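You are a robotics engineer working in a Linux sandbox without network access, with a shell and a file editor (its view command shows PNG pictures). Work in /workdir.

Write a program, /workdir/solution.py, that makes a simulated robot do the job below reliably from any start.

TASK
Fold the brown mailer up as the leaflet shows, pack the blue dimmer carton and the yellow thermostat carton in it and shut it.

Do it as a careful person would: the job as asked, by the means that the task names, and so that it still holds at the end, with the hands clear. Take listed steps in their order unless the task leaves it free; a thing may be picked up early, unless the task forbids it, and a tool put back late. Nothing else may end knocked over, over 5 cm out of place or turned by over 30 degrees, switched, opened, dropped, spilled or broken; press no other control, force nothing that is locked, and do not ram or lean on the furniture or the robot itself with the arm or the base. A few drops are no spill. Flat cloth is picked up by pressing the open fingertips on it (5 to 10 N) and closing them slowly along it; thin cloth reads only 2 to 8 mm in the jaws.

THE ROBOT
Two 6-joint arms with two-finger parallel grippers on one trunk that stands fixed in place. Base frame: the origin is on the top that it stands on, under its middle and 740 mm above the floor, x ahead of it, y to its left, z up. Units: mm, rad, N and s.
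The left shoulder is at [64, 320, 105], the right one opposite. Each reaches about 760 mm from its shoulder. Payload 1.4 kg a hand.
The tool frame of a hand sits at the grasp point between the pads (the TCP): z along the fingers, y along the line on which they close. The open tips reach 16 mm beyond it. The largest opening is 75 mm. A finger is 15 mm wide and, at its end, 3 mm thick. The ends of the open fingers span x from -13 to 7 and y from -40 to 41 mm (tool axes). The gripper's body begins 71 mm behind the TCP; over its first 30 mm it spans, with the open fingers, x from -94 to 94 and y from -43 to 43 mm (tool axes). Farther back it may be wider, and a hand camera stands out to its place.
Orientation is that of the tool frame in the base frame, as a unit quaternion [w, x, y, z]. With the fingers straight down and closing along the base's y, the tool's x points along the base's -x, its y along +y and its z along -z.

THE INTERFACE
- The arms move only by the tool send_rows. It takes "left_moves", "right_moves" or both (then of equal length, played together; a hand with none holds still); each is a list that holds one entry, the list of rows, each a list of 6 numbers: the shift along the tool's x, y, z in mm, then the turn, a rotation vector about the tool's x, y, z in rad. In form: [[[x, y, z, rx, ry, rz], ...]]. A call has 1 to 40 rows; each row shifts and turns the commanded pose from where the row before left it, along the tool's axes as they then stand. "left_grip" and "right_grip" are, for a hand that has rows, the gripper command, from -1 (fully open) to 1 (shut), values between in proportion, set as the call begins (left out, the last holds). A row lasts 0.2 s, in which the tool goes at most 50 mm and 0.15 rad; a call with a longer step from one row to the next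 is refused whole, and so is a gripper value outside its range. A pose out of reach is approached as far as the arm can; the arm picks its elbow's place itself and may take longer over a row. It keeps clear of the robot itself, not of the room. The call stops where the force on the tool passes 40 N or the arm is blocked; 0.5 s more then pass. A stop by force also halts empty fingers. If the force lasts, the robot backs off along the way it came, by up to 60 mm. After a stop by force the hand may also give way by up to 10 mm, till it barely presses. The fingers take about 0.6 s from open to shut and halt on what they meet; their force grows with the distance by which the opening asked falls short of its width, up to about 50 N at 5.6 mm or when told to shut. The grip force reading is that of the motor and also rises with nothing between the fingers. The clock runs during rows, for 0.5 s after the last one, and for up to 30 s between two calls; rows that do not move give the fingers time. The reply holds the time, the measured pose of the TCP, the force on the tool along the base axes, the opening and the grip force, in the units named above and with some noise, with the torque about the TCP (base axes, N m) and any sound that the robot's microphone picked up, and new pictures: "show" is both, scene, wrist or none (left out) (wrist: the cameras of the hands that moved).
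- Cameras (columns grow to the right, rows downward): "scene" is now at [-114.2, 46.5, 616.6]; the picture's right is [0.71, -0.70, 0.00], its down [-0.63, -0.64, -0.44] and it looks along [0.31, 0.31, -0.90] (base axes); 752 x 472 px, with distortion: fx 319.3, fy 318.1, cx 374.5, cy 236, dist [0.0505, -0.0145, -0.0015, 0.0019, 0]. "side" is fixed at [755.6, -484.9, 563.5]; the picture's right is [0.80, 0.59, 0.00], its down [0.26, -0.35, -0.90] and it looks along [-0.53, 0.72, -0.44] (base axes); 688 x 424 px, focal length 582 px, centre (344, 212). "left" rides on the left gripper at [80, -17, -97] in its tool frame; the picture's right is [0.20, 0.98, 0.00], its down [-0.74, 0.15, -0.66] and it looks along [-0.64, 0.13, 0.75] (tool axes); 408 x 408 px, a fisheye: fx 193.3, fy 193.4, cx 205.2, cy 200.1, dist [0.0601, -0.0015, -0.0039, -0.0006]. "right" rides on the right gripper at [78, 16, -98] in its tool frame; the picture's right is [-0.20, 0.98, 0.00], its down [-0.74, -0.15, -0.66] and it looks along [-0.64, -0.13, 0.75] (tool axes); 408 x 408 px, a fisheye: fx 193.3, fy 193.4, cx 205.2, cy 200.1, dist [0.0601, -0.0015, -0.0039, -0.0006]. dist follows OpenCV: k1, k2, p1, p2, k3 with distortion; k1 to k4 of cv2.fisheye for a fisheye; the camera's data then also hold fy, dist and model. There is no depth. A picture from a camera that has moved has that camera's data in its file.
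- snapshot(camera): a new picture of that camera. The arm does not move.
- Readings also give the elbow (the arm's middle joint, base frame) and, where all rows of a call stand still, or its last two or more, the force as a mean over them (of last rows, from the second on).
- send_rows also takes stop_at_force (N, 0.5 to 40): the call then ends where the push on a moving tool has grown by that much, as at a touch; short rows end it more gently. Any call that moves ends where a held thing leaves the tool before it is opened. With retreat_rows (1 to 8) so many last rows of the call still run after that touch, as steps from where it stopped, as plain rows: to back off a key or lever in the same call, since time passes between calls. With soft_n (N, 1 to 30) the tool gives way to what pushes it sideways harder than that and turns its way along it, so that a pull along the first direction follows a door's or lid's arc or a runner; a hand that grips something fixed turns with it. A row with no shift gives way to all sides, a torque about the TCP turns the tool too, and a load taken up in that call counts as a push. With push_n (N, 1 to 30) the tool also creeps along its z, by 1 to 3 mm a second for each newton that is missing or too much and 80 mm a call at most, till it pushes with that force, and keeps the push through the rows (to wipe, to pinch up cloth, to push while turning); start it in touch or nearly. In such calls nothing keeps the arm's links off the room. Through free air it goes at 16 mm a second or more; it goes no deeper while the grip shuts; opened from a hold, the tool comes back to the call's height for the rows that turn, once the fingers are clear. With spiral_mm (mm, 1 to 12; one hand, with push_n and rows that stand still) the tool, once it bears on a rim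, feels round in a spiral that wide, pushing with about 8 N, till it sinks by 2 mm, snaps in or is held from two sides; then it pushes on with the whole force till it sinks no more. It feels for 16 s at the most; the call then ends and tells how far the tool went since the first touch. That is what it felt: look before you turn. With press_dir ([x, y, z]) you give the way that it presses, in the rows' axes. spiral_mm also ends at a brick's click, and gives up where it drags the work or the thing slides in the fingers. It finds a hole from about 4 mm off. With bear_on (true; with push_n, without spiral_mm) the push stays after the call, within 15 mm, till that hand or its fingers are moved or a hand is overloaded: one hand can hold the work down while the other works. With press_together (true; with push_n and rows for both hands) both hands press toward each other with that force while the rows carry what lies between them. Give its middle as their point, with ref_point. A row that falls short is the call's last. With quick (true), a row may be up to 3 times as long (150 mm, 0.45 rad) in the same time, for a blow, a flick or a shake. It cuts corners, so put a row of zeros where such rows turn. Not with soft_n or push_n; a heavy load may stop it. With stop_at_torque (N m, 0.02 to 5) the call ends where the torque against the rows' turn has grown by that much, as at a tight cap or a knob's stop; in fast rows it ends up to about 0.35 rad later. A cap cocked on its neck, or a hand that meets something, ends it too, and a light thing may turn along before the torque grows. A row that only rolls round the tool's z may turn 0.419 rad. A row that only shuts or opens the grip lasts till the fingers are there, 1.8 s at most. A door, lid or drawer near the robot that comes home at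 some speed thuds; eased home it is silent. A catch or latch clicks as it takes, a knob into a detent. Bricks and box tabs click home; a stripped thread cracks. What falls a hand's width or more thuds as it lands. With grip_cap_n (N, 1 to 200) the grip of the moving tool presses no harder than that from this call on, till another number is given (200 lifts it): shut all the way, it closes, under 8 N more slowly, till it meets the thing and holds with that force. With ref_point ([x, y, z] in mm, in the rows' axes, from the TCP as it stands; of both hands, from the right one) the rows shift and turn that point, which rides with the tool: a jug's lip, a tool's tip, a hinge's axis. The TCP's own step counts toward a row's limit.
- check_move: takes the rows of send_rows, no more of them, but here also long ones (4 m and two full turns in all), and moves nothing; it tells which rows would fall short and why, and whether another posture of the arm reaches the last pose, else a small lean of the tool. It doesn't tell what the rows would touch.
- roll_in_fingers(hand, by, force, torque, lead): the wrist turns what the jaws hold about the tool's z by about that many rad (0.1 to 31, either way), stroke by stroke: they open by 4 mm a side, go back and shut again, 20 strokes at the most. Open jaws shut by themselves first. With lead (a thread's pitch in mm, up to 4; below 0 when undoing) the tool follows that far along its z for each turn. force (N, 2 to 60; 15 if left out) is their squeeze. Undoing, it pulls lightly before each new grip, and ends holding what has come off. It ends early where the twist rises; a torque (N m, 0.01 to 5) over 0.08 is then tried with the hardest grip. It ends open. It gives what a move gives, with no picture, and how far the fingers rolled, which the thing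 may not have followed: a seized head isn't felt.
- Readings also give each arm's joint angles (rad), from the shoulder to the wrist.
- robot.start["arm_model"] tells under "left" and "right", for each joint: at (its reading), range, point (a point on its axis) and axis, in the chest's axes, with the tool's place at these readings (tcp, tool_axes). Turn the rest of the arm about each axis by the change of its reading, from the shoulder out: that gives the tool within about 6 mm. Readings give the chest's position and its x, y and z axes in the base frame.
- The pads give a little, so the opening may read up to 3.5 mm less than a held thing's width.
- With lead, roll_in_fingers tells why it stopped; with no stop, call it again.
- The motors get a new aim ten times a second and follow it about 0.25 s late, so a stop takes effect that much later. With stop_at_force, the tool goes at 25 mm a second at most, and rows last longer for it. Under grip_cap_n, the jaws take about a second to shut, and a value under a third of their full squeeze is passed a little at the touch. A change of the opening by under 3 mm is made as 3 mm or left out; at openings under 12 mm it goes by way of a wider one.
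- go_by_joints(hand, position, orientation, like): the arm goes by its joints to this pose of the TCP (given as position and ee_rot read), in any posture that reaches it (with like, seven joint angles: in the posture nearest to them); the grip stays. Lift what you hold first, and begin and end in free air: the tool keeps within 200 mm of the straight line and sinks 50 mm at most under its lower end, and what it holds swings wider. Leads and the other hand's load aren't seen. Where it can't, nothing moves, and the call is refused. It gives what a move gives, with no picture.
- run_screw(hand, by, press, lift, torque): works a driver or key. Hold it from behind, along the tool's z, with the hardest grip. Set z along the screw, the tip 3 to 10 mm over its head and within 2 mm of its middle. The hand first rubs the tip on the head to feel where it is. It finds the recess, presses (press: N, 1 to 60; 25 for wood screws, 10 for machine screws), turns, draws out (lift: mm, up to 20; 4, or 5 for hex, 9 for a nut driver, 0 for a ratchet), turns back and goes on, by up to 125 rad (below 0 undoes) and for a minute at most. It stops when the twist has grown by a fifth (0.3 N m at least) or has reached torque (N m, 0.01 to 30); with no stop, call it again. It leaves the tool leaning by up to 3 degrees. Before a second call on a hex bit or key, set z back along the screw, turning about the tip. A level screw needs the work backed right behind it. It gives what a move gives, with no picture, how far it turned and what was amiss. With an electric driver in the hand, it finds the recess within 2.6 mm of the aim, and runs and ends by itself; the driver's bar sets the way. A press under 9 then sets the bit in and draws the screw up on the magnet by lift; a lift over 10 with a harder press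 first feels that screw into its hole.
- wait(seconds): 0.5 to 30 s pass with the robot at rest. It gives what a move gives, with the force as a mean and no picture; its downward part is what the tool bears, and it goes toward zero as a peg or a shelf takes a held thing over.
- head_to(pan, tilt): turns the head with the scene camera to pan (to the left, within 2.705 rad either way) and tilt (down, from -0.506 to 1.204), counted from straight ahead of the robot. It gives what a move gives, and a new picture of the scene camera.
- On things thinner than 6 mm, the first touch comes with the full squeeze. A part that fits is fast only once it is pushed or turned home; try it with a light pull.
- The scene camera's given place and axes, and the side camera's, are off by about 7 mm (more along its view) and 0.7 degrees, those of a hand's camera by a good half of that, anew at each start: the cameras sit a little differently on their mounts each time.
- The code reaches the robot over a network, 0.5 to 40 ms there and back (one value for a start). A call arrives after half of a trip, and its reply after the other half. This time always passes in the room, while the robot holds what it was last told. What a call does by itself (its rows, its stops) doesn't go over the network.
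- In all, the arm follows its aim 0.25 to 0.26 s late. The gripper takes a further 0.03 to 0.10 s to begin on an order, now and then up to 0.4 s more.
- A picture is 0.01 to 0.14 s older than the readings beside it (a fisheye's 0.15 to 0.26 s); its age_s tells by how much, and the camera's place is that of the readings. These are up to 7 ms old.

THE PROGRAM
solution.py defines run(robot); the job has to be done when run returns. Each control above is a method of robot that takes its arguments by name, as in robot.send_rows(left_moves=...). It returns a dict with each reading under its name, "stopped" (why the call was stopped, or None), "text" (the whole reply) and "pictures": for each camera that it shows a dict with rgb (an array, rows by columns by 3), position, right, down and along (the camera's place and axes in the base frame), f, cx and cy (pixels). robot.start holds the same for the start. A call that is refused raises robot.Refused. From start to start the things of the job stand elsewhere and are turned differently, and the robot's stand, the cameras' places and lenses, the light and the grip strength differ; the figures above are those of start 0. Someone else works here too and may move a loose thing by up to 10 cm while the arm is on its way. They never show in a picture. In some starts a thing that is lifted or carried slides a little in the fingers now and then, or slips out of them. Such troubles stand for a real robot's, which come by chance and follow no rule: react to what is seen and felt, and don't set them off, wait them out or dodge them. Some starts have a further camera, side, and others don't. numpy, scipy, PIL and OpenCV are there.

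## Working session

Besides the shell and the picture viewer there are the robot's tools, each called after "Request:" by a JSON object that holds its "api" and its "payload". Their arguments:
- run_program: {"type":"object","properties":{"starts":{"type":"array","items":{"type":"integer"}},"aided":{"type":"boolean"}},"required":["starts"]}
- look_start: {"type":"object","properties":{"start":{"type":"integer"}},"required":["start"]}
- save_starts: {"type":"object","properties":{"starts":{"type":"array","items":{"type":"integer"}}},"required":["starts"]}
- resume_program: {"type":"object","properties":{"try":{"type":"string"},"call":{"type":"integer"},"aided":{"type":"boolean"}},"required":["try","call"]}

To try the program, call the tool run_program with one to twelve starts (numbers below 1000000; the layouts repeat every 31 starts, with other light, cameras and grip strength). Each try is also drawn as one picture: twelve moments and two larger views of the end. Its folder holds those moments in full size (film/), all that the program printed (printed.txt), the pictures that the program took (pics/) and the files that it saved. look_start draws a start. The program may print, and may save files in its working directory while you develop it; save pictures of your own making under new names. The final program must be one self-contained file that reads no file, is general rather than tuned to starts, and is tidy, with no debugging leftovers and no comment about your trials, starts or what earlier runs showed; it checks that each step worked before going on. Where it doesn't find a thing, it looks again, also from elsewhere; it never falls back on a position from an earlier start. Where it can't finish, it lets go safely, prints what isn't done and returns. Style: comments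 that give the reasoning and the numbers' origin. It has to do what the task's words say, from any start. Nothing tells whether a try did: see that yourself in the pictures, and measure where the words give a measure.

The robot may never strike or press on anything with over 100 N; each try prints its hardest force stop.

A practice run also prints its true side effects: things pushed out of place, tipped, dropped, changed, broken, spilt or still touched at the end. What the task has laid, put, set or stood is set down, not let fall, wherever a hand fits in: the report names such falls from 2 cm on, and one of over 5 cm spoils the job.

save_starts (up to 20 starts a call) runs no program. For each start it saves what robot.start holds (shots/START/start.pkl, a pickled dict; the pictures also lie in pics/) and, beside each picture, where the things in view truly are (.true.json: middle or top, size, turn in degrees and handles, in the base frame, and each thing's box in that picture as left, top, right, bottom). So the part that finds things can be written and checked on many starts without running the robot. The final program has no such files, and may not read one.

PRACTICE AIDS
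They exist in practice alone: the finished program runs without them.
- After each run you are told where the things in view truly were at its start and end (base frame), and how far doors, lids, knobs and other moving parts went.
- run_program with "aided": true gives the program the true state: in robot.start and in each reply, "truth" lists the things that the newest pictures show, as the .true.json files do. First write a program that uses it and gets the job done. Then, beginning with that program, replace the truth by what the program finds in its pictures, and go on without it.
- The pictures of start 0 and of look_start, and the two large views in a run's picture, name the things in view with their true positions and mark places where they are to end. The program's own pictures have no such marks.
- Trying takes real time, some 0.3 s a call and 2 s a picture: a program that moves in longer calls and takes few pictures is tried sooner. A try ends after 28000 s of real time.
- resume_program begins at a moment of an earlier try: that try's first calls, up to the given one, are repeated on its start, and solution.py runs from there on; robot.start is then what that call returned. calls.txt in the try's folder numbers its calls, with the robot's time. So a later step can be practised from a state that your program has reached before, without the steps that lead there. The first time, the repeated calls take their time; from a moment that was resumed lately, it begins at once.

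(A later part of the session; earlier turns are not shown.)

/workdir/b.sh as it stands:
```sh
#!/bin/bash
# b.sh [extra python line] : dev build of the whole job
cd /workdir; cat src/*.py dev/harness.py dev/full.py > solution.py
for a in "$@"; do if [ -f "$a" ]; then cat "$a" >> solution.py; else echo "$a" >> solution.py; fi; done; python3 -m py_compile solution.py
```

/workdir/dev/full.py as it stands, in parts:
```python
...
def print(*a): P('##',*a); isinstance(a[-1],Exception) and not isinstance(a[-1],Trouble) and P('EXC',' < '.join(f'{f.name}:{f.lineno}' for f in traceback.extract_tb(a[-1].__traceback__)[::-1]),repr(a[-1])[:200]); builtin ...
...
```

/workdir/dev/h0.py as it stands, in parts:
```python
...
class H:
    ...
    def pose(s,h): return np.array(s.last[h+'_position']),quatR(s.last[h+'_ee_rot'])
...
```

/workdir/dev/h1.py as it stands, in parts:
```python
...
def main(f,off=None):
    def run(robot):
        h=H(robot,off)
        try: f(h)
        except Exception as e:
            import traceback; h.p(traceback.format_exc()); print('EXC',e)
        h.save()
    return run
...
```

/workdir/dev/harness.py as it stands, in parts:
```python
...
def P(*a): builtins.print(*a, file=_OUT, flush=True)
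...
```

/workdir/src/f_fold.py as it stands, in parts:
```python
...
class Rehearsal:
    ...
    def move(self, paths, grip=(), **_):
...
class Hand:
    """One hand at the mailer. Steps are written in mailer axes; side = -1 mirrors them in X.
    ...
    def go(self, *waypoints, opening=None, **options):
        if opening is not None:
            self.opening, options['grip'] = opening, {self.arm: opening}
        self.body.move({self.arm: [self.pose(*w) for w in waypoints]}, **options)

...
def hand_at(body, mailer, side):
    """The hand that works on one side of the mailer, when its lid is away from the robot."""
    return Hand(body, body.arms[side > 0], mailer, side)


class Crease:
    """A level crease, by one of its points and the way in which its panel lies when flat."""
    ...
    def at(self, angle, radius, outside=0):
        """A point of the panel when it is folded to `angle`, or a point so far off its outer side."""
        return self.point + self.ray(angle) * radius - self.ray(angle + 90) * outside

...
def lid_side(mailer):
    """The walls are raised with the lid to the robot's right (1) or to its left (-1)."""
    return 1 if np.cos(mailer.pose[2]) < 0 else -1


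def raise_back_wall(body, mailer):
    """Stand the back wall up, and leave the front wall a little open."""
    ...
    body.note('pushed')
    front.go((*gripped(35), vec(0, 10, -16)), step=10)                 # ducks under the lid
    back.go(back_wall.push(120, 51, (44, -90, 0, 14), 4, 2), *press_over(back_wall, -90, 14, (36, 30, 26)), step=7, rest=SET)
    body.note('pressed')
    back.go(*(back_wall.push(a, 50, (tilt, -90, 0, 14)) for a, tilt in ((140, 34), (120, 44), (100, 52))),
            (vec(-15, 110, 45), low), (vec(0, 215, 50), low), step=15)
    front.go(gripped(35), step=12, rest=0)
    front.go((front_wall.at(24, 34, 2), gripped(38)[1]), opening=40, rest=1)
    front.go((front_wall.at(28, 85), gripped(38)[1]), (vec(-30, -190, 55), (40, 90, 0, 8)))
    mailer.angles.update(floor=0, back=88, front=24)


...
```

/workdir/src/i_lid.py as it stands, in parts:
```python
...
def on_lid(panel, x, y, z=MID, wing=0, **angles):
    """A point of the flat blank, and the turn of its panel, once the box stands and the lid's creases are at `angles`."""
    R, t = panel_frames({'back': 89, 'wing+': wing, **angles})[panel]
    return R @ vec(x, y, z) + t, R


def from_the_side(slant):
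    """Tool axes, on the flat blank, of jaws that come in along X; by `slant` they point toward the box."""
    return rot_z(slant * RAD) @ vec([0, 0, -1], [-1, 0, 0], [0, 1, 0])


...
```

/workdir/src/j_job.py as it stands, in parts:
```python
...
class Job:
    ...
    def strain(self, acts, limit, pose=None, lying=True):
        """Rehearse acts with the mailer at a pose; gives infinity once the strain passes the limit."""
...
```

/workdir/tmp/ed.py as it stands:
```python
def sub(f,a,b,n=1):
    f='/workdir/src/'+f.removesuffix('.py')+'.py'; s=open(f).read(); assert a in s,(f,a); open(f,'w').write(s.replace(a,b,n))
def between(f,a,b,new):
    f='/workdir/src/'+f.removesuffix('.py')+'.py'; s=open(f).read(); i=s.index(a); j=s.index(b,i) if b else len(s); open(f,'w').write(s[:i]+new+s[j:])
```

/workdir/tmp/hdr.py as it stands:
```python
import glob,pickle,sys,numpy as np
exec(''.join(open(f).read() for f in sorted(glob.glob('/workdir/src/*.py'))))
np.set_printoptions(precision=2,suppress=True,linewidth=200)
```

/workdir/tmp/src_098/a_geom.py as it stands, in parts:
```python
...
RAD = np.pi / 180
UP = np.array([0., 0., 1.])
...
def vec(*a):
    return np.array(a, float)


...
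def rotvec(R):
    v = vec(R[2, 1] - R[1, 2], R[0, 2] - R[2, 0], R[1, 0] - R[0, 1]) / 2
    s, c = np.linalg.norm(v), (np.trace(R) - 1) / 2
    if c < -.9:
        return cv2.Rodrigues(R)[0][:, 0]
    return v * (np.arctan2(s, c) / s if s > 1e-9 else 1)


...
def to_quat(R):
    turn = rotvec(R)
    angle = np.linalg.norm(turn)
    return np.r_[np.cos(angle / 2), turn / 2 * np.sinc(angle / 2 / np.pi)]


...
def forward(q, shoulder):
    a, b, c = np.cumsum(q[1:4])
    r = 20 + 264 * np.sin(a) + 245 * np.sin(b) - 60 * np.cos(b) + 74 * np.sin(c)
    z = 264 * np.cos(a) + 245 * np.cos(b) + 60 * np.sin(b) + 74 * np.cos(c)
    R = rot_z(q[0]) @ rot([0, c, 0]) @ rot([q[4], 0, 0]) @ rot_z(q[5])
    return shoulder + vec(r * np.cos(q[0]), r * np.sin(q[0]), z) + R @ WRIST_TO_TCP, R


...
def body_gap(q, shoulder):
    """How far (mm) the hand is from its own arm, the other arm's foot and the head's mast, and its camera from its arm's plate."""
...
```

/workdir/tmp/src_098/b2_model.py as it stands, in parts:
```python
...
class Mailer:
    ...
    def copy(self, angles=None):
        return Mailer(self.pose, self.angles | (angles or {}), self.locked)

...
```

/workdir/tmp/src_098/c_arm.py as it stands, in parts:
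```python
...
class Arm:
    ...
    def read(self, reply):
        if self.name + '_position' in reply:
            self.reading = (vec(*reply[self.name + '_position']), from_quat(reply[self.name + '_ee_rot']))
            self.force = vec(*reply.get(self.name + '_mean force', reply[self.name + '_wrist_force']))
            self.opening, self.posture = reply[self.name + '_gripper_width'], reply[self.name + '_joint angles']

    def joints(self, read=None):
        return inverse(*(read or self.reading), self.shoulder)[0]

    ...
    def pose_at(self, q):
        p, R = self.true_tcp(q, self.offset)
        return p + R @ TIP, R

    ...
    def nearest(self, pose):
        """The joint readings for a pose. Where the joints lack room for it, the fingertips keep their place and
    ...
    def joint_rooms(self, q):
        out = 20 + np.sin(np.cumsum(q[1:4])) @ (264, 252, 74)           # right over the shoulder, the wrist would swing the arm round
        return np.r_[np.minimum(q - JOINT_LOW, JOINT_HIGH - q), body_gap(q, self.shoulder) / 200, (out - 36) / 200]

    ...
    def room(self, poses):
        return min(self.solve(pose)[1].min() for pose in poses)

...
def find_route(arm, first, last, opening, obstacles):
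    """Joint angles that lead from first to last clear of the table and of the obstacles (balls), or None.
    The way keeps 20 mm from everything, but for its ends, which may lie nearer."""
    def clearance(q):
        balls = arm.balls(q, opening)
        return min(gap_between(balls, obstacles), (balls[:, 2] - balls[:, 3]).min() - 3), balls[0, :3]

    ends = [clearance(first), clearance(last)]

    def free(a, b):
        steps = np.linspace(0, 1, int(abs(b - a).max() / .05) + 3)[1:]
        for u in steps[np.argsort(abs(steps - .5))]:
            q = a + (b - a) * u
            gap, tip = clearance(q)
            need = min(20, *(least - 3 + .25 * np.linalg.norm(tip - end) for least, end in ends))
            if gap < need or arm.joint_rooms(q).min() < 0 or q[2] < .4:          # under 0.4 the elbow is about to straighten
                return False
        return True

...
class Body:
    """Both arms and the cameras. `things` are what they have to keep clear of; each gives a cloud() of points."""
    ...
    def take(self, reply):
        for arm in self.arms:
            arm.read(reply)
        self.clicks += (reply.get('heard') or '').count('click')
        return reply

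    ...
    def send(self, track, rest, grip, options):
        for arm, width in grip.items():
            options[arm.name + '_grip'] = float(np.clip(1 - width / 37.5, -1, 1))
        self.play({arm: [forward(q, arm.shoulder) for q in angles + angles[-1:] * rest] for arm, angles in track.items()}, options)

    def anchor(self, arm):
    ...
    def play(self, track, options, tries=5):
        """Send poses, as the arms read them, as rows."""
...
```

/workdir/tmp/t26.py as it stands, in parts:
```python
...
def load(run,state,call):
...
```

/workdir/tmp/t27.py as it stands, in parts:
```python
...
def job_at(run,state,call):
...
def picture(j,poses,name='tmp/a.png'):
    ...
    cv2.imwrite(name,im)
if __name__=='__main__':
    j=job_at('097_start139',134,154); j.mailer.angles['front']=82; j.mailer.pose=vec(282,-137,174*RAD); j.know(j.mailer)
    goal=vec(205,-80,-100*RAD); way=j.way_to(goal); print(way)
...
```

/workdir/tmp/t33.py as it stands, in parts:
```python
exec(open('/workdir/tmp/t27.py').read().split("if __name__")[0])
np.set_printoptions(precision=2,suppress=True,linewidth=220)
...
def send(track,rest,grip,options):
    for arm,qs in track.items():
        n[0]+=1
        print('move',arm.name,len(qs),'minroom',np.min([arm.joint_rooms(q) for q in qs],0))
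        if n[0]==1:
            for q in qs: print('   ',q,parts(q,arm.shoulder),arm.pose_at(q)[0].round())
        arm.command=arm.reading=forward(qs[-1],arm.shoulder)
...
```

```bash
cd /workdir && python3 - <<'E'
import sys; sys.path.insert(0,'/workdir/tmp')
from ed import *
sub('c_arm',"""    ends = [clearance(first), clearance(last)]
""","""    ends = [clearance(first), clearance(last)]
    cramped = min(arm.joint_rooms(first).min() - .01, 0)                  # an arm that was stopped at a limit has to get away from it
""")
sub('c_arm',"""            if gap < need or arm.joint_rooms(q).min() < 0 or q[2] < .4:          # under 0.4 the elbow is about to straighten
                return False
""","""            room = cramped if abs(q - first).max() < .3 else 0
            if gap < need or arm.joint_rooms(q).min() < room or q[2] < .4:       # under 0.4 the elbow is about to straighten
                return False
""")
sub('c_arm',"""        self.play({arm: [forward(q, arm.shoulder) for q in angles + angles[-1:] * rest] for arm, angles in track.items()}, options)
""","""        # Near the shoulder's axis, or with the wrist bent square, a short row swings the joints far, and on its straight way
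        # they would run into their limits. Such a row is split up along the joints' own way.
        rows, angles = [], np.stack([[arm.joints(arm.command), *track[arm]] for arm in track], 1)
        for a, b in zip(angles, angles[1:]):
            swing = abs(b - a).max()
            rows += list(np.linspace(a, b, int(swing / .15) + 2)[1:]) if swing > .4 else [b]
        rows += rows[-1:] * rest
        self.play({arm: [forward(row[k], arm.shoulder) for row in rows] for k, arm in enumerate(track)}, options)
""")
sub('f_fold',"(vec(-30, -190, 55), (40, 90, 0, 8)))","(vec(-45, -150, 75), (40, 90, 0, 8)))")
E
grep -n "\.send(" src/*.py
cat > tmp/exp1.py <<'E'
def experiment(r):
    b=Body(r); r.body=b; a=b.right; np.set_printoptions(precision=2)
    def goto(q):
        p,R=forward(q,a.shoulder); like=[q[0],q[1],0,q[2],q[3],q[4]+np.pi/2,q[5]]
        rep=b.take(r.go_by_joints(hand='right',position=p.tolist(),orientation=to_quat(R).tolist(),like=[float(x) for x in like])); a.command=(p,R); P('at',a.joints(),rep['stopped'])
    def rows(qs):
        out=[];p0,R0=a.command
        for q in qs:
            p,R=forward(q,a.shoulder); out.append(np.r_[R0.T@(p-p0),rotvec(R0.T@R)].round(6).tolist()); p0,R0=p,R
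        return out
    cases=[(vec(-.19,-.01,1.98,1.5,-1.5,-2.03),[vec(-.14,-.23,2.18,.73,-1.51,-1.22),vec(-.09,-.34,2.37,.08,-1.48,-.63),vec(-.04,-.35,2.45,-.25,-1.44,-.35),vec(.01,-.33,2.48,-.42,-1.39,-.2)]),
      (vec(.67,-.87,2.79,.02,.42,.14),[vec(*x) for x in [(.66,-.98,2.79,.09,.39,.12),(.72,-1.06,2.77,.19,.43,.14),(.78,-1.14,2.75,.29,.49,.17),(1.02,-1.17,2.76,.35,.82,.32),(.91,-1.47,2.92,.25,.64,.13),(-.06,-1.49,2.93,.26,-.64,-.14),(-.17,-1.23,2.79,.37,-.81,-.32),(-.24,-1.12,2.72,.44,-.88,-.42),(-.35,-.98,2.67,.52,-1.05,-.62)]])]
    for q0,qs in cases:
        goto(q0)
        for part in (9,.4,.25,.15,.08):
            fine=[]
            for x,y in zip([q0]+qs,qs): fine+=list(np.linspace(x,y,int(abs(y-x).max()/part)+2)[1:])
            P(part,len(fine),r.check_move(right_moves=[rows(fine[:40])])['text'][:260].replace('\n',' | '))
        try: b.send({a:qs},1,{},{})
        except Trouble as t: P('trouble',t)
        P('end',a.joints(),qs[-1])
run=main(experiment)
E
./b.sh tmp/exp1.py
```

```text
src/c_arm.py:197:        self.send(track, rest, grip or {}, options)
src/c_arm.py:218:        self.send({arm: track}, 1, {} if opening is None else {arm: opening}, {})
```

Request:
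{"api": "run_program", "payload": {"starts": [0], "aided": true}}

```text
start 0: the program ran to its end; ended at 11 s after 14 calls; force stops 0; side effects: none; picture: runs/099_start0/film.png
truly, at the start (base frame, mm): brown mailer middle [206.0, 159.0, 2.0], turned 79.0 degrees; blue dimmer carton middle [198.0, 539.0, 19.0], turned -170.0 degrees; brown mailer inside top [202.0, 159.0, 3.0], turned 79.0 degrees; yellow thermostat carton middle [213.0, 451.0, 17.0], turned -170.0 degrees; order board middle [205.0, 497.0, 4.0], turned -170.0 degrees; brown mailer right inner wall middle [244.0, 349.0, 2.0], turned to 0.0 degrees (shut 90.0, open 0.0); brown mailer right lid wing middle [50.0, 298.0, 2.0], turned to 0.0 degrees (shut 90.0, open 0.0); brown mailer right back ear middle [141.0, 290.0, 2.0], turned to 0.0 degrees (shut 90.0, open 0.0); brown mailer right wall top middle [238.0, 315.0, 2.0], turned to 0.0 degrees (shut 90.0, open 0.0); brown mailer left front ear middle [270.0, 27.0, 2.0], turned to -0.0 degrees (shut 90.0, open 0.0); brown mailer left inner wall middle [167.0, -32.0, 2.0], turned to 0.0 degrees (shut 90.0, open 0.0); brown mailer right outer wall middle [231.0, 281.0, 2.0], turned to -0.0 degrees (shut 90.0, open 0.0); brown mailer left wall top middle [174.0, 2.0, 2.0], turned to 0.0 degrees (shut 90.0, open 0.0); brown mailer left outer wall middle [181.0, 36.0, 2.0], turned to -0.0 degrees (shut 90.0, open 0.0); brown mailer right front ear middle [316.0, 255.0, 2.0], turned to -0.0 degrees (shut 90.0, open 0.0); brown mailer lid middle [30.0, 194.0, 2.0], turned to -0.0 degrees (shut 90.0, open 0.0)
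truly, at the end (base frame, mm): brown mailer middle [206.0, 159.0, 2.0], turned 79.0 degrees; blue dimmer carton middle [198.0, 539.0, 19.0], turned -170.0 degrees; brown mailer inside top [202.0, 159.0, 3.0], turned 79.0 degrees; yellow thermostat carton middle [213.0, 451.0, 17.0], turned -170.0 degrees; order board middle [205.0, 497.0, 4.0], turned -170.0 degrees; brown mailer left inner wall middle [167.0, -32.0, 2.0], turned to 0.0 degrees (shut 90.0, open 0.0); brown mailer left wall top middle [174.0, 2.0, 2.0], turned to 0.0 degrees (shut 90.0, open 0.0); brown mailer left front ear middle [270.0, 27.0, 2.0], turned to -0.0 degrees (shut 90.0, open 0.0); brown mailer left outer wall middle [181.0, 36.0, 2.0], turned to -0.0 degrees (shut 90.0, open 0.0); brown mailer right inner wall middle [244.0, 349.0, 2.0], turned to 0.0 degrees (shut 90.0, open 0.0); brown mailer right lid wing middle [50.0, 298.0, 2.0], turned to 0.0 degrees (shut 90.0, open 0.0); brown mailer right back ear middle [141.0, 290.0, 2.0], turned to 0.0 degrees (shut 90.0, open 0.0); brown mailer right wall top middle [238.0, 315.0, 2.0], turned to 0.0 degrees (shut 90.0, open 0.0); brown mailer left back ear middle [95.0, 63.0, 2.0], turned to 0.0 degrees (shut 90.0, open 0.0); brown mailer right outer wall middle [231.0, 281.0, 2.0], turned to -0.0 degrees (shut 90.0, open 0.0); brown mailer front wall middle [294.0, 141.0, 2.0], turned to 0.0 degrees (shut 90.0, open 0.0)
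truly, parts that move: brown mailer right inner wall turns from 90 (shut) to 0 (open) degrees: 0 at the start, 0 to 0 on the way, 0 at the end; brown mailer right lid wing turns from 90 (shut) to 0 (open) degrees: 0 at the start, 0 to 0 on the way, 0 at the end; brown mailer right back ear turns from 90 (shut) to 0 (open) degrees: 0 at the start, 0 to 0 on the way, 0 at the end; brown mailer right wall top turns from 90 (shut) to 0 (open) degrees: 0 at the start, 0 to 0 on the way, 0 at the end; brown mailer left front ear turns from 90 (shut) to 0 (open) degrees: -0 at the start, -0 to -0 on the way, -0 at the end; brown mailer left inner wall turns from 90 (shut) to 0 (open) degrees: 0 at the start, 0 to 0 on the way, 0 at the end; brown mailer right outer wall turns from 90 (shut) to 0 (open) degrees: -0 at the start, -0 to -0 on the way, -0 at the end; brown mailer left wall top turns from 90 (shut) to 0 (open) degrees: 0 at the start, 0 to 0 on the way, 0 at the end
```

```bash
cd /workdir && cat runs/099_start0/out.txt | cut -c1-330
```

```text
at [-0.19 -0.01  1.98  1.46 -1.5  -1.98] None
9 4 every row is in reach
0.4 7 every row is in reach
0.25 10 every row is in reach
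0.15 16 every row is in reach
0.08 28 every row is in reach
end [ 0.01 -0.33  2.48 -0.43 -1.39 -0.2 ] [ 0.01 -0.33  2.48 -0.42 -1.39 -0.2 ]
at [ 0.67 -0.87  2.79  0.01  0.42  0.14] None
9 9 right hand would fall short: row 6 (row 6: joint 2 at its end (1 is at the shoulder); short by 12.0 mm and 0.244 rad; another posture of the arm reaches the last pose)
0.4 12 every row is in reach
0.25 17 every row is in reach
0.15 23 every row is in reach
0.08 41 every row is in reach
end [-0.35 -0.99  2.67  0.53 -1.04 -0.62] [-0.35 -0.98  2.67  0.52 -1.05 -0.62]
calls 14 t 11.1 cpu 0 09:45:01
```

```bash
cd /workdir && cat > tmp/t34.py <<'E'
exec(open('/workdir/tmp/t27.py').read().split("if __name__")[0])
L=pickle.load(open('runs/097_start139/log.pkl','rb'))
j=job_at('097_start139',702,707); b=j.body
cases=[]
rng=np.random.default_rng(0)
pose0=None
# pose of the mailer as it was followed at call 704 is not logged: scan round it
for k in range(14):
    m=j.mailer.copy(); m.pose=m.pose+(k>0)*rng.normal(size=3)*(8,8,3*RAD)
    h=hand_at(b,m,1); a=h.arm
    def gripped(angle, x=54):
        point, R = on_lid('tuck', x, 263, tuck=angle)
        return point, R @ from_the_side(2)
    q0=a.nearest(h.pose(*gripped(0,102)))[0]; a.command=forward(q0,a.shoulder)
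    got=[]; b.send=lambda track,*x:got.extend(track[a])
    try: h.go(gripped(0),step=15)
    except Trouble: continue
    print(k,np.array([q0]+got)[:,3:5].T.round(3).tolist())
    cases.append((q0.round(5).tolist(),np.round(got,5).tolist()))
open('tmp/exp2.py','w').write('CASES='+repr(cases)+'''
def experiment(r):
    b=Body(r); r.body=b; a=b.right; np.set_printoptions(precision=3)
    def goto(q):
        p,R=forward(q,a.shoulder); like=[q[0],q[1],0,q[2],q[3],q[4]+np.pi/2,q[5]]
        rep=b.take(r.go_by_joints(hand='right',position=p.tolist(),orientation=to_quat(R).tolist(),like=[float(x) for x in like])); a.command=(p,R); P('at',q,np.array(a.posture),rep['stopped'])
    def rows(qs):
        out=[];p0,R0=a.command
        for q in qs:
            p,R=forward(q,a.shoulder); out.append(np.r_[R0.T@(p-p0),rotvec(R0.T@R)].round(6).tolist()); p0,R0=p,R
        return out
    for q0,qs in CASES:
        q0=vec(*q0); qs=[vec(*q) for q in qs]
        try: goto(q0)
        except r.Refused as e: P('refused',e); continue
        for part in (9,.15,.08):
            fine=[]
            for x,y in zip([q0]+qs,qs): fine+=list(np.linspace(x,y,int(abs(y-x).max()/part)+2)[1:])
            P('   ',part,len(fine),r.check_move(right_moves=[rows(fine[:40])])['text'][:160].replace('\\n',' | '))
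        try: b.send({a:qs},1,{},{})
        except Trouble as t: P('trouble',t)
run=main(experiment)
''')
E
python3 tmp/t34.py | cut -c1-150; ./b.sh tmp/exp2.py
```

```text
0 [[1.504, 0.731, 0.079, -0.248, -0.423], [-1.504, -1.51, -1.482, -1.439, -1.392]]
1 [[0.679, 0.272, -0.016, -0.221, -0.374], [-1.505, -1.49, -1.47, -1.448, -1.426]]
2 [[0.148, -0.218, -0.365, -0.443, -0.493], [-1.516, -1.471, -1.423, -1.375, -1.328]]
3 [[0.7, 0.27, -0.021, -0.221, -0.37], [-1.505, -1.488, -1.465, -1.44, -1.415]]
4 [[1.131, 0.371, -0.056, -0.275, -0.407], [-1.506, -1.488, -1.444, -1.393, -1.339]]
5 [[1.501, 0.776, 0.129, -0.213, -0.401], [-1.5, -1.509, -1.482, -1.441, -1.395]]
6 [[0.569, 0.062, -0.21, -0.369, -0.472], [-1.504, -1.475, -1.436, -1.395, -1.353]]
7 [[1.5, 0.906, 0.26, -0.147, -0.381], [-1.498, -1.51, -1.495, -1.465, -1.429]]
8 [[0.668, 0.12, -0.18, -0.353, -0.465], [-1.504, -1.477, -1.438, -1.396, -1.353]]
9 [[0.693, 0.268, -0.023, -0.225, -0.374], [-1.505, -1.488, -1.466, -1.442, -1.417]]
10 [[1.502, 0.754, 0.108, -0.225, -0.406], [-1.502, -1.509, -1.481, -1.438, -1.391]]
11 [[1.503, 0.768, 0.109, -0.236, -0.422], [-1.503, -1.511, -1.486, -1.446, -1.402]]
12 [[0.809, 0.37, 0.043, -0.188, -0.359], [-1.506, -1.495, -1.476, -1.454, -1.432]]
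13 [[1.509, 1.198, 0.753, 0.27, -0.124], [-1.493, -1.508, -1.514, -1.508, -1.495]]
```

Request:
{"api": "run_program", "payload": {"starts": [0], "aided": true}}

```text
start 0: the program ran to its end; ended at 55 s after 70 calls; force stops 0; side effects: none; picture: runs/100_start0/film.png
truly, at the start (base frame, mm): brown mailer middle [206.0, 159.0, 2.0], turned 79.0 degrees; blue dimmer carton middle [198.0, 539.0, 19.0], turned -170.0 degrees; brown mailer inside top [202.0, 159.0, 3.0], turned 79.0 degrees; yellow thermostat carton middle [213.0, 451.0, 17.0], turned -170.0 degrees; order board middle [205.0, 497.0, 4.0], turned -170.0 degrees; brown mailer right inner wall middle [244.0, 349.0, 2.0], turned to 0.0 degrees (shut 90.0, open 0.0); brown mailer right lid wing middle [50.0, 298.0, 2.0], turned to 0.0 degrees (shut 90.0, open 0.0); brown mailer right back ear middle [141.0, 290.0, 2.0], turned to 0.0 degrees (shut 90.0, open 0.0); brown mailer right wall top middle [238.0, 315.0, 2.0], turned to 0.0 degrees (shut 90.0, open 0.0); brown mailer left front ear middle [270.0, 27.0, 2.0], turned to -0.0 degrees (shut 90.0, open 0.0); brown mailer left inner wall middle [167.0, -32.0, 2.0], turned to 0.0 degrees (shut 90.0, open 0.0); brown mailer right outer wall middle [231.0, 281.0, 2.0], turned to -0.0 degrees (shut 90.0, open 0.0); brown mailer left wall top middle [174.0, 2.0, 2.0], turned to 0.0 degrees (shut 90.0, open 0.0); brown mailer left outer wall middle [181.0, 36.0, 2.0], turned to -0.0 degrees (shut 90.0, open 0.0); brown mailer right front ear middle [316.0, 255.0, 2.0], turned to -0.0 degrees (shut 90.0, open 0.0); brown mailer lid middle [30.0, 194.0, 2.0], turned to -0.0 degrees (shut 90.0, open 0.0)
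truly, at the end (base frame, mm): brown mailer middle [206.0, 159.0, 2.0], turned 79.0 degrees; blue dimmer carton middle [198.0, 539.0, 19.0], turned -170.0 degrees; brown mailer inside top [202.0, 159.0, 3.0], turned 79.0 degrees; yellow thermostat carton middle [213.0, 451.0, 17.0], turned -170.0 degrees; order board middle [205.0, 497.0, 4.0], turned -170.0 degrees; brown mailer left front ear middle [270.0, 27.0, 2.0], turned to -0.0 degrees (shut 90.0, open 0.0); brown mailer left inner wall middle [167.0, -32.0, 2.0], turned to 0.0 degrees (shut 90.0, open 0.0); brown mailer left wall top middle [174.0, 2.0, 2.0], turned to 0.0 degrees (shut 90.0, open 0.0); brown mailer left outer wall middle [181.0, 36.0, 2.0], turned to -0.0 degrees (shut 90.0, open 0.0); brown mailer right inner wall middle [244.0, 349.0, 2.0], turned to 0.0 degrees (shut 90.0, open 0.0); brown mailer right lid wing middle [50.0, 298.0, 2.0], turned to 0.0 degrees (shut 90.0, open 0.0); brown mailer right back ear middle [141.0, 290.0, 2.0], turned to 0.0 degrees (shut 90.0, open 0.0); brown mailer right wall top middle [238.0, 315.0, 2.0], turned to 0.0 degrees (shut 90.0, open 0.0); brown mailer front wall middle [294.0, 141.0, 2.0], turned to 0.0 degrees (shut 90.0, open 0.0); brown mailer right outer wall middle [231.0, 281.0, 2.0], turned to -0.0 degrees (shut 90.0, open 0.0); brown mailer left back ear middle [95.0, 63.0, 2.0], turned to 0.0 degrees (shut 90.0, open 0.0)
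truly, parts that move: brown mailer right inner wall turns from 90 (shut) to 0 (open) degrees: 0 at the start, 0 to 0 on the way, 0 at the end; brown mailer right lid wing turns from 90 (shut) to 0 (open) degrees: 0 at the start, 0 to 0 on the way, 0 at the end; brown mailer right back ear turns from 90 (shut) to 0 (open) degrees: 0 at the start, 0 to 0 on the way, 0 at the end; brown mailer right wall top turns from 90 (shut) to 0 (open) degrees: 0 at the start, 0 to 0 on the way, 0 at the end; brown mailer left front ear turns from 90 (shut) to 0 (open) degrees: -0 at the start, -0 to -0 on the way, -0 at the end; brown mailer left inner wall turns from 90 (shut) to 0 (open) degrees: 0 at the start, 0 to 0 on the way, 0 at the end; brown mailer right outer wall turns from 90 (shut) to 0 (open) degrees: -0 at the start, -0 to -0 on the way, -0 at the end; brown mailer left wall top turns from 90 (shut) to 0 (open) degrees: 0 at the start, 0 to 0 on the way, 0 at the end
```

```bash
cd /workdir && cat runs/100_start0/out.txt | cut -c1-200
```

```text
at [-0.184 -0.013  1.977  1.504 -1.504 -2.03 ] [-0.182 -0.016  0.     1.979  1.461  0.068 -1.979] None
    9 4 right hand would fall short: row 2 (row 2: joint 5 at its end (1 is at the shoulder); short by 8.0 mm and 0.017 rad; another posture of the arm reaches the last
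    0.15 16 every row is in reach
    0.08 28 every row is in reach
at [-0.196 -0.292  2.228  0.679 -1.505 -1.211] [-0.192 -0.311  0.     2.262  0.586  0.072 -1.126] None
    9 4 every row is in reach
    0.15 9 every row is in reach
    0.08 15 every row is in reach
at [-0.161 -0.333  2.359  0.148 -1.516 -0.649] [-0.159 -0.326  0.     2.351  0.187  0.058 -0.682] None
    9 4 every row is in reach
    0.15 6 every row is in reach
    0.08 9 every row is in reach
at [-0.214 -0.357  2.272  0.7   -1.505 -1.215] [-0.211 -0.365  0.     2.285  0.663  0.072 -1.178] None
    9 4 every row is in reach
    0.15 8 every row is in reach
    0.08 15 every row is in reach
at [-0.227 -0.27   2.174  1.131 -1.506 -1.51 ] [-0.222 -0.288  0.     2.19   1.072  0.072 -1.445] None
    9 4 every row is in reach
    0.15 12 every row is in reach
    0.08 21 every row is in reach
at [-0.212 -0.06   2.019  1.501 -1.5   -2.028] [-0.208 -0.079  0.     2.033  1.459  0.075 -1.977] None
    9 4 right hand would fall short: row 2 (row 2: joint 5 at its end (1 is at the shoulder); short by 8.0 mm and 0.017 rad; another posture of the arm reaches the last
    0.15 16 every row is in reach
    0.08 27 every row is in reach
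at [-0.151 -0.272  2.229  0.569 -1.504 -1.001] [-0.148 -0.272  0.     2.232  0.567  0.07  -0.998] None
    9 4 every row is in reach
    0.15 9 every row is in reach
    0.08 15 every row is in reach
at [-0.191  0.031  1.928  1.5   -1.498 -2.026] [-0.188  0.012  0.     1.941  1.454  0.082 -1.972] None
    9 4 right hand would fall short: row 1, 2, 3, 4 (row 1: joint 5 at its end (1 is at the shoulder); short by 6.0 mm and 0.017 rad; another posture of the arm reaches
    0.15 15 every row is in reach
    0.08 26 every row is in reach
at [-0.186 -0.267  2.21   0.668 -1.504 -1.086] [-0.182 -0.276  0.     2.224  0.634  0.073 -1.054] None
    9 4 every row is in reach
    0.15 9 every row is in reach
    0.08 16 every row is in reach
at [-0.203 -0.334  2.257  0.693 -1.505 -1.213] [-0.199 -0.337  0.     2.267  0.674  0.07  -1.197] None
    9 4 every row is in reach
    0.15 8 every row is in reach
    0.08 15 every row is in reach
at [-0.2   -0.058  2.018  1.502 -1.502 -2.029] [-0.195 -0.075  0.     2.032  1.459  0.075 -1.979] None
    9 4 right hand would fall short: row 2 (row 2: joint 5 at its end (1 is at the shoulder); short by 8.0 mm and 0.017 rad; another posture of the arm reaches the last
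    0.15 16 every row is in reach
    0.08 27 every row is in reach
at [-0.169  0.019  1.945  1.503 -1.503 -2.03 ] [-0.164 -0.003  0.     1.962  1.445  0.073 -1.96 ] None
    9 4 right hand would fall short: row 2 (row 2: joint 5 at its end (1 is at the shoulder); short by 8.0 mm and 0.017 rad; another posture of the arm reaches the last
    0.15 16 every row is in reach
    0.08 27 every row is in reach
at [-0.181 -0.261  2.189  0.809 -1.506 -1.33 ] [-0.175 -0.265  0.     2.196  0.794  0.073 -1.311] None
    9 4 every row is in reach
    0.15 10 every row is in reach
    0.08 17 every row is in reach
at [-0.191  0.063  1.893  1.509 -1.493 -2.033] [-0.187  0.066  0.     1.892  1.52   0.084 -2.007] None
    9 4 every row is in reach
    0.15 13 every row is in reach
    0.08 23 every row is in reach
calls 70 t 54.8 cpu 0 09:46:51
```

```bash
cd /workdir && cat > tmp/spl.py <<'E'
_send=Body.send
def send(b,track,rest,grip,options):
    for arm in track:
        A=np.array([arm.joints(arm.command),*track[arm]])
        for x,y in zip(A,A[1:]):
            if abs(y-x).max()>.4:
                dev=np.linalg.norm(arm.pose_at((x+y)/2)[0]-(arm.pose_at(x)[0]+arm.pose_at(y)[0])/2)
                P(f'   SPLIT {b.robot.tag[:24]} {arm.name} j{abs(y-x).argmax()+1} {abs(y-x).max():.2f} dev{dev:.0f} gap{body_gap((x+y)/2,arm.shoulder):.0f}')
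    _send(b,track,rest,grip,options)
Body.send=send
E
./b.sh tmp/spl.py; nproc; export OMP_NUM_THREADS=1 OPENBLAS_NUM_THREADS=1; time (timeout 570 python3 tmp/dry.py 15 22 2 0 1 3 4 5 6 7 8 9 10 11 12 13 14 16 17 18 19 20 21 23 24 25 26 27 28 29 30 > tmp/d1.txt 2>&1); grep -c "########" tmp/d1.txt; grep "^## \|EXC" tmp/d1.txt | sort | uniq -c; grep SPLIT tmp/d1.txt | sed 's/ [0-9.]* dev/ dev/; s/ gap.*//' | sort | uniq -c | sort -rn | head -40
```

```text
2
31
      4 ## Backing off: the hands cannot slide the blank
      2 ## Backing off: the right hand has no way to [224. 129.  49.]
     31 ## The mailer is folded, packed and shut.
     10    SPLIT fold the wings and the t right j4 dev3
      4    SPLIT fold the wings and the t right j4 dev1
      2    SPLIT fold the wings and the t right j4 dev4
      2    SPLIT fold the wings and the t left j4 dev1
      1    SPLIT fold the wings and the t right j5 dev5
      1    SPLIT fold the wings and the t left j5 dev1
real	5m55.582s
user	11m35.447s
sys	0m0.822s
```

```bash
cd /workdir && awk '/########/{s=$2} /SPLIT|Backing/{print s": "$0}' tmp/d1.txt; awk '/########/{s=$2} s==22||s==15||s==2' tmp/d1.txt | grep -v "carry to\|stroke from" | cut -c1-150
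```

```text
15: ## Backing off: the hands cannot slide the blank
15: ## Backing off: the hands cannot slide the blank
15: ## Backing off: the hands cannot slide the blank
15: ## Backing off: the hands cannot slide the blank
15:    SPLIT fold the wings and the t right j5 0.88 dev5 gap6
15:    SPLIT fold the wings and the t left j4 0.44 dev1 gap194
15:    SPLIT fold the wings and the t left j4 0.41 dev1 gap192
22:    SPLIT fold the wings and the t right j4 0.42 dev1 gap200
2: ## Backing off: the right hand has no way to [224. 129.  49.]
2: ## Backing off: the right hand has no way to [224. 129.  49.]
9:    SPLIT fold the wings and the t right j4 0.68 dev3 gap179
9:    SPLIT fold the wings and the t right j4 0.61 dev3 gap210
12:    SPLIT fold the wings and the t right j4 0.70 dev4 gap177
12:    SPLIT fold the wings and the t right j4 0.61 dev3 gap207
16:    SPLIT fold the wings and the t right j4 0.66 dev3 gap179
16:    SPLIT fold the wings and the t right j4 0.61 dev3 gap212
20:    SPLIT fold the wings and the t right j4 0.68 dev3 gap179
20:    SPLIT fold the wings and the t right j4 0.61 dev3 gap210
24:    SPLIT fold the wings and the t right j4 0.41 dev1 gap200
24:    SPLIT fold the wings and the t left j5 0.44 dev1 gap6
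26:    SPLIT fold the wings and the t right j4 0.66 dev3 gap179
26:    SPLIT fold the wings and the t right j4 0.61 dev3 gap212
28:    SPLIT fold the wings and the t right j4 0.70 dev4 gap177
28:    SPLIT fold the wings and the t right j4 0.61 dev3 gap207
29:    SPLIT fold the wings and the t right j4 0.41 dev1 gap221
29:    SPLIT fold the wings and the t right j4 0.42 dev1 gap183
######## 15
wall 09:47:14
   plan raise the back wall: here inf -> [ 285. -135.  176.] 1.44 cpu10
   plan raise the back wall: here 1.52 cpu20
   plan raise the front wall: here 1.06 -> [ 225. -115.  186.] 0.67 cpu21
## Backing off: the hands cannot slide the blank
## Backing off: the hands cannot slide the blank
## Backing off: the hands cannot slide the blank
## Backing off: the hands cannot slide the blank
   plan fold the left ears in: here inf -> [ 205.  -80. -100.] 0.75 cpu31
   plan fold the right ears in: here inf -> [235.  40. -90.] 0.51 cpu33
   plan crease the left side wall: here inf -> [ 235. -100.  -90.] 0.59 cpu36
   plan crease the right side wall: here inf -> [250. -20. -80.] 0.51 cpu38
   plan roll the left side wall over: here 1.50 -> [ 265. -100.  -90.] 0.56 cpu41
   plan roll the right side wall over: here 1.33 -> [295. -80. -90.] 0.50 cpu43
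   plan pack the blue dimmer carton: here 0.50 cpu44
   plan pack the yellow thermostat carton: here 0.50 cpu45
   plan fold the wings and the tuck: here inf -> [ 325.  -80. -110.] 0.97 cpu54
   SPLIT fold the wings and the t right j5 0.88 dev5 gap6
   SPLIT fold the wings and the t left j4 0.44 dev1 gap194
   SPLIT fold the wings and the t left j4 0.41 dev1 gap192
   plan lower the lid: here inf -> [250. -40. -90.] 0.45 cpu57
## The mailer is folded, packed and shut.
calls 430 t 989.9999999999998 cpu 59 09:48:14
######## 22
wall 09:47:14
   plan raise the back wall: here inf -> [225.  75.  -6.] 1.45 cpu9
   plan raise the back wall: here 1.58 cpu24
   plan raise the front wall: here 1.23 -> [210. 115.  -6.] 0.70 cpu25
   plan fold the right ears in: here inf -> [ 340.  140. -120.] 0.92 cpu33
   plan fold the left ears in: here inf -> [355. 220. -90.] 1.32 cpu48
   plan crease the right side wall: here inf -> [325. 160. -90.] 0.71 cpu50
   plan crease the left side wall: here 0.90 -> [295.  60. -90.] 0.45 cpu51
   plan roll the right side wall over: here 1.55 -> [340.  80. -90.] 0.54 cpu53
   plan roll the left side wall over: here 0.53 cpu54
   plan pack the blue dimmer carton: here 0.53 -> [295.  20. -90.] 0.35 cpu55
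   plan fold the wings and the tuck: here inf -> [325.  60. -80.] 0.60 cpu60
   SPLIT fold the wings and the t right j4 0.42 dev1 gap200
   plan lower the lid: here 0.55 cpu62
## The mailer is folded, packed and shut.
calls 442 t 974.5999999999995 cpu 62 09:48:18
######## 2
wall 09:48:14
   plan raise the back wall: here inf -> [225. 125. 186.] 1.36 cpu69
   plan raise the back wall: here 1.43 cpu80
   plan raise the front wall: here 0.91 -> [ 195. -115.  196.] 0.64 cpu81
## Backing off: the right hand has no way to [224. 129.  49.]
## Backing off: the right hand has no way to [224. 129.  49.]
   plan fold the right ears in: here inf -> [ 280.    0. -100.] 0.42 cpu97
   plan fold the left ears in: here inf -> [295.   0. -80.] 0.38 cpu100
   plan crease the left side wall: here 1.62 -> [295.   0. -90.] 0.30 cpu102
## The mailer is folded, packed and shut.
calls 416 t 923.9999999999998 cpu 50 09:49:05
```

```bash
cd /workdir && cat > tmp/t35.py <<'E'
exec(open('/workdir/tmp/t27.py').read().split("if __name__")[0])
j=job_at('096_start146',72,75); b=j.body; print(j.mailer.pose*[1,1,1/RAD],j.room.outline)
def gap(arm,q):
    balls=arm.balls(q,0); g=j.obstacles.query(balls[:,:3])[0]-balls[:,3]; k=g.argmin(); return f'{g[k]:.0f} ball{k} {balls[k].round()} near {j.obstacles.data[j.obstacles.query(balls[k,:3])[1]].round()}'
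print('contact',gap(b.right,vec(.57,-.54,2.74,.24,-.42,1.06)),'|',gap(b.right,vec(.52,-.57,2.71,.41,-.44,1.02)))
import inspect
def send(track,rest,grip,options):
    f=[x for x in inspect.stack() if x.function in('raise_back_wall','prise','take_edge')][0]
    for arm,qs in track.items():
        k=int(np.argmin([float(gap(arm,q).split()[0]) for q in qs]))
        if float(gap(arm,qs[k]).split()[0])<15: print(f.function,f.lineno,arm.name,k,len(qs),qs[k],gap(arm,qs[k]))
        arm.command=arm.reading=forward(qs[-1],arm.shoulder)
b.send=send; b.wait=lambda s:None; b.holds=lambda *a,**k:True; b.touch=lambda p,k=0:b.move(p); b.where=lambda a,e:e
print(j.strain([raise_back_wall],9),j.strain([raise_back_wall,raise_front_wall],9))
picture(j,[j.mailer.pose])
raise_back_wall(b,j.mailer)
E
python3 tmp/t35.py | cut -c1-200
```

```text
[208.21  73.66 342.72] [[ -53.45 -445.13]
 [ 747.17 -446.62]
 [ 749.62  862.13]
 [ -51.    863.63]]
contact 12 ball40 [ -53. -392.  341.   45.] near [ -53. -445.  360.] | 13 ball40 [ -64. -390.  336.   45.] near [ -53. -445.  320.]
1.0694102367816747 1.1383636790366332
take_edge 1487 right 6 7 [ 0.58 -0.52  2.65  0.22 -0.43  1.11] 13 ball40 [ -48. -390.  344.   45.] near [ -53. -445.  360.]
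raise_back_wall 1544 right 13 14 [ 0.7  -0.14  2.76 -0.13 -0.3   1.16] -1 ball11 [ 253. -153.   46.   18.] near [ 250. -149.   30.]
raise_back_wall 1547 right 0 4 [ 0.72 -0.13  2.7   0.01 -0.25  1.14] 3 ball11 [ 252. -153.   50.   18.] near [ 250. -149.   30.]
raise_back_wall 1564 right 3 4 [ 0.68 -0.07  2.85 -0.26 -0.31  1.16] -13 ball17 [ 248. -145.   27.   18.] near [ 250. -149.   30.]
raise_back_wall 1569 right 0 6 [ 0.68 -0.09  2.85 -0.28 -0.32  1.17] -10 ball17 [ 252. -142.   34.   18.] near [ 250. -149.   30.]
raise_back_wall 1571 right 4 5 [ 0.64 -0.5   2.5   0.54 -0.3   1.06] 10 ball40 [ -40. -394.  343.   45.] near [ -53. -445.  360.]
```

View /workdir/tmp/a.png

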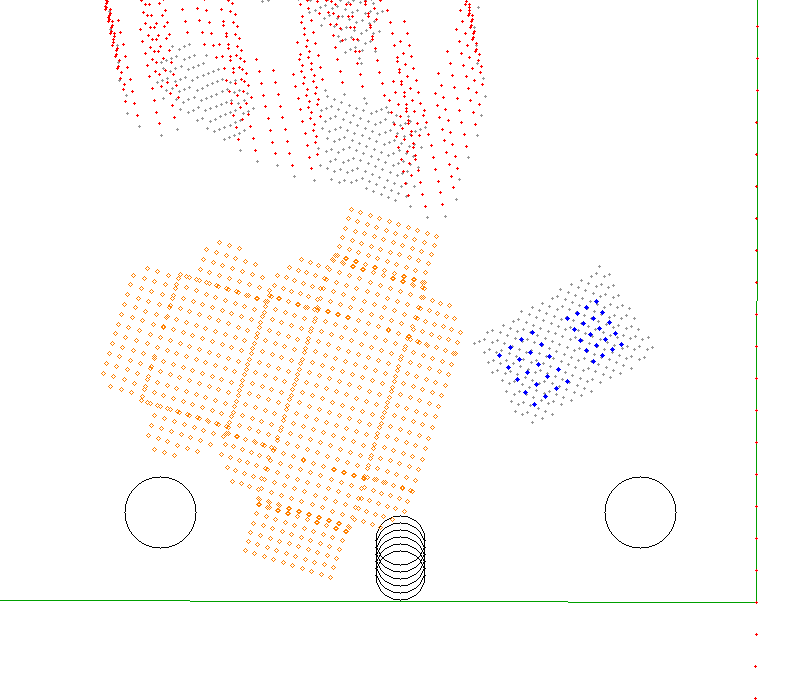

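```bash
cd /workdir && cat > tmp/t36.py <<'E'
exec(open('/workdir/tmp/t27.py').read().split("if __name__")[0])
for run,st,c in (('096_start146',72,75),):
  j=job_at(run,st,c); b=j.body
  for pose in (j.mailer.pose, vec(225,75,-6*RAD), vec(210,95,-16*RAD), vec(210,115,-6*RAD)):
    m=j.mailer.copy(); m.pose=pose; side=lid_side(m); front=Hand(b,b.arms[::side][0],m,side); a=front.arm; fw=Crease((-52,-59),(0,-1)); floor=Crease((-52,59),(0,-1))
    def g(w,op=40):
        front.opening=op; q=a.nearest(front.pose(*w))[0]; B=a.balls(q,op); return round(float((B[:,1]-B[:,3]).min()+445))
    att=(52,90,0,8)
    print(pose*[1,1,1/RAD],'r85',g((fw.at(28,85),att)),'r78',g((fw.at(28,78),att)),'old',g((vec(-30,-190,55),(40,90,0,8))),'new',g((vec(-45,-150,75),(40,90,0,8))),
      'up30',g((vec(-52,-140,60),(30,90,0,8))),'fwd',g((vec(-15,-145,60),(40,90,0,8))),'take',[g((floor.at(0,180.3+d)+z*UP,att),72) for d,z in((17,60),(14,50),(16,9))])
E
python3 tmp/t36.py; grep -h "plan raise the back" runs/09[4-6]_start{84,115,146}/out.txt 2>/dev/null
```

```text
[208.21  73.66 342.72] r85 20 r78 23 old -9 new 6 up30 32 fwd -13 take [10, 13, 31]
[225.  75.  -6.] r85 66 r78 69 old 49 new 54 up30 71 fwd 41 take [58, 61, 74]
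[210.  95. -16.] r85 29 r78 34 old -6 new 15 up30 44 fwd 1 take [18, 23, 43]
[210. 115.  -6.] r85 67 r78 71 old 38 new 53 up30 78 fwd 42 take [57, 61, 79]
   plan raise the back wall: here inf -> [210.  75. -16.] 1.66 cpu17
   plan raise the back wall: here 1.99 -> [210.  75. -16.] 1.64 cpu36
   plan raise the back wall: here inf -> [210.  75. -16.] 1.41 cpu9
   plan raise the back wall: here 1.60 cpu21
   plan raise the back wall: here inf -> [210.  75. -16.] 1.41 cpu12
   plan raise the back wall: here 1.62 cpu25
```

```bash
cd /workdir && python3 - <<'E'
import sys; sys.path.insert(0,'/workdir/tmp')
from ed import *
sub('f_fold',"(vec(-45, -150, 75), (40, 90, 0, 8)))","(vec(-52, -140, 60), (30, 90, 0, 8)))    # upright, or the elbow swings back")
E
grep -n "elbow swings" src/f_fold.py | awk '{print length($0)}'; ./b.sh "NOTES=('roll','tuck','fold the wings')"; rm -rf tmp/src_101; cp -r src tmp/src_101
```

```text
134
```

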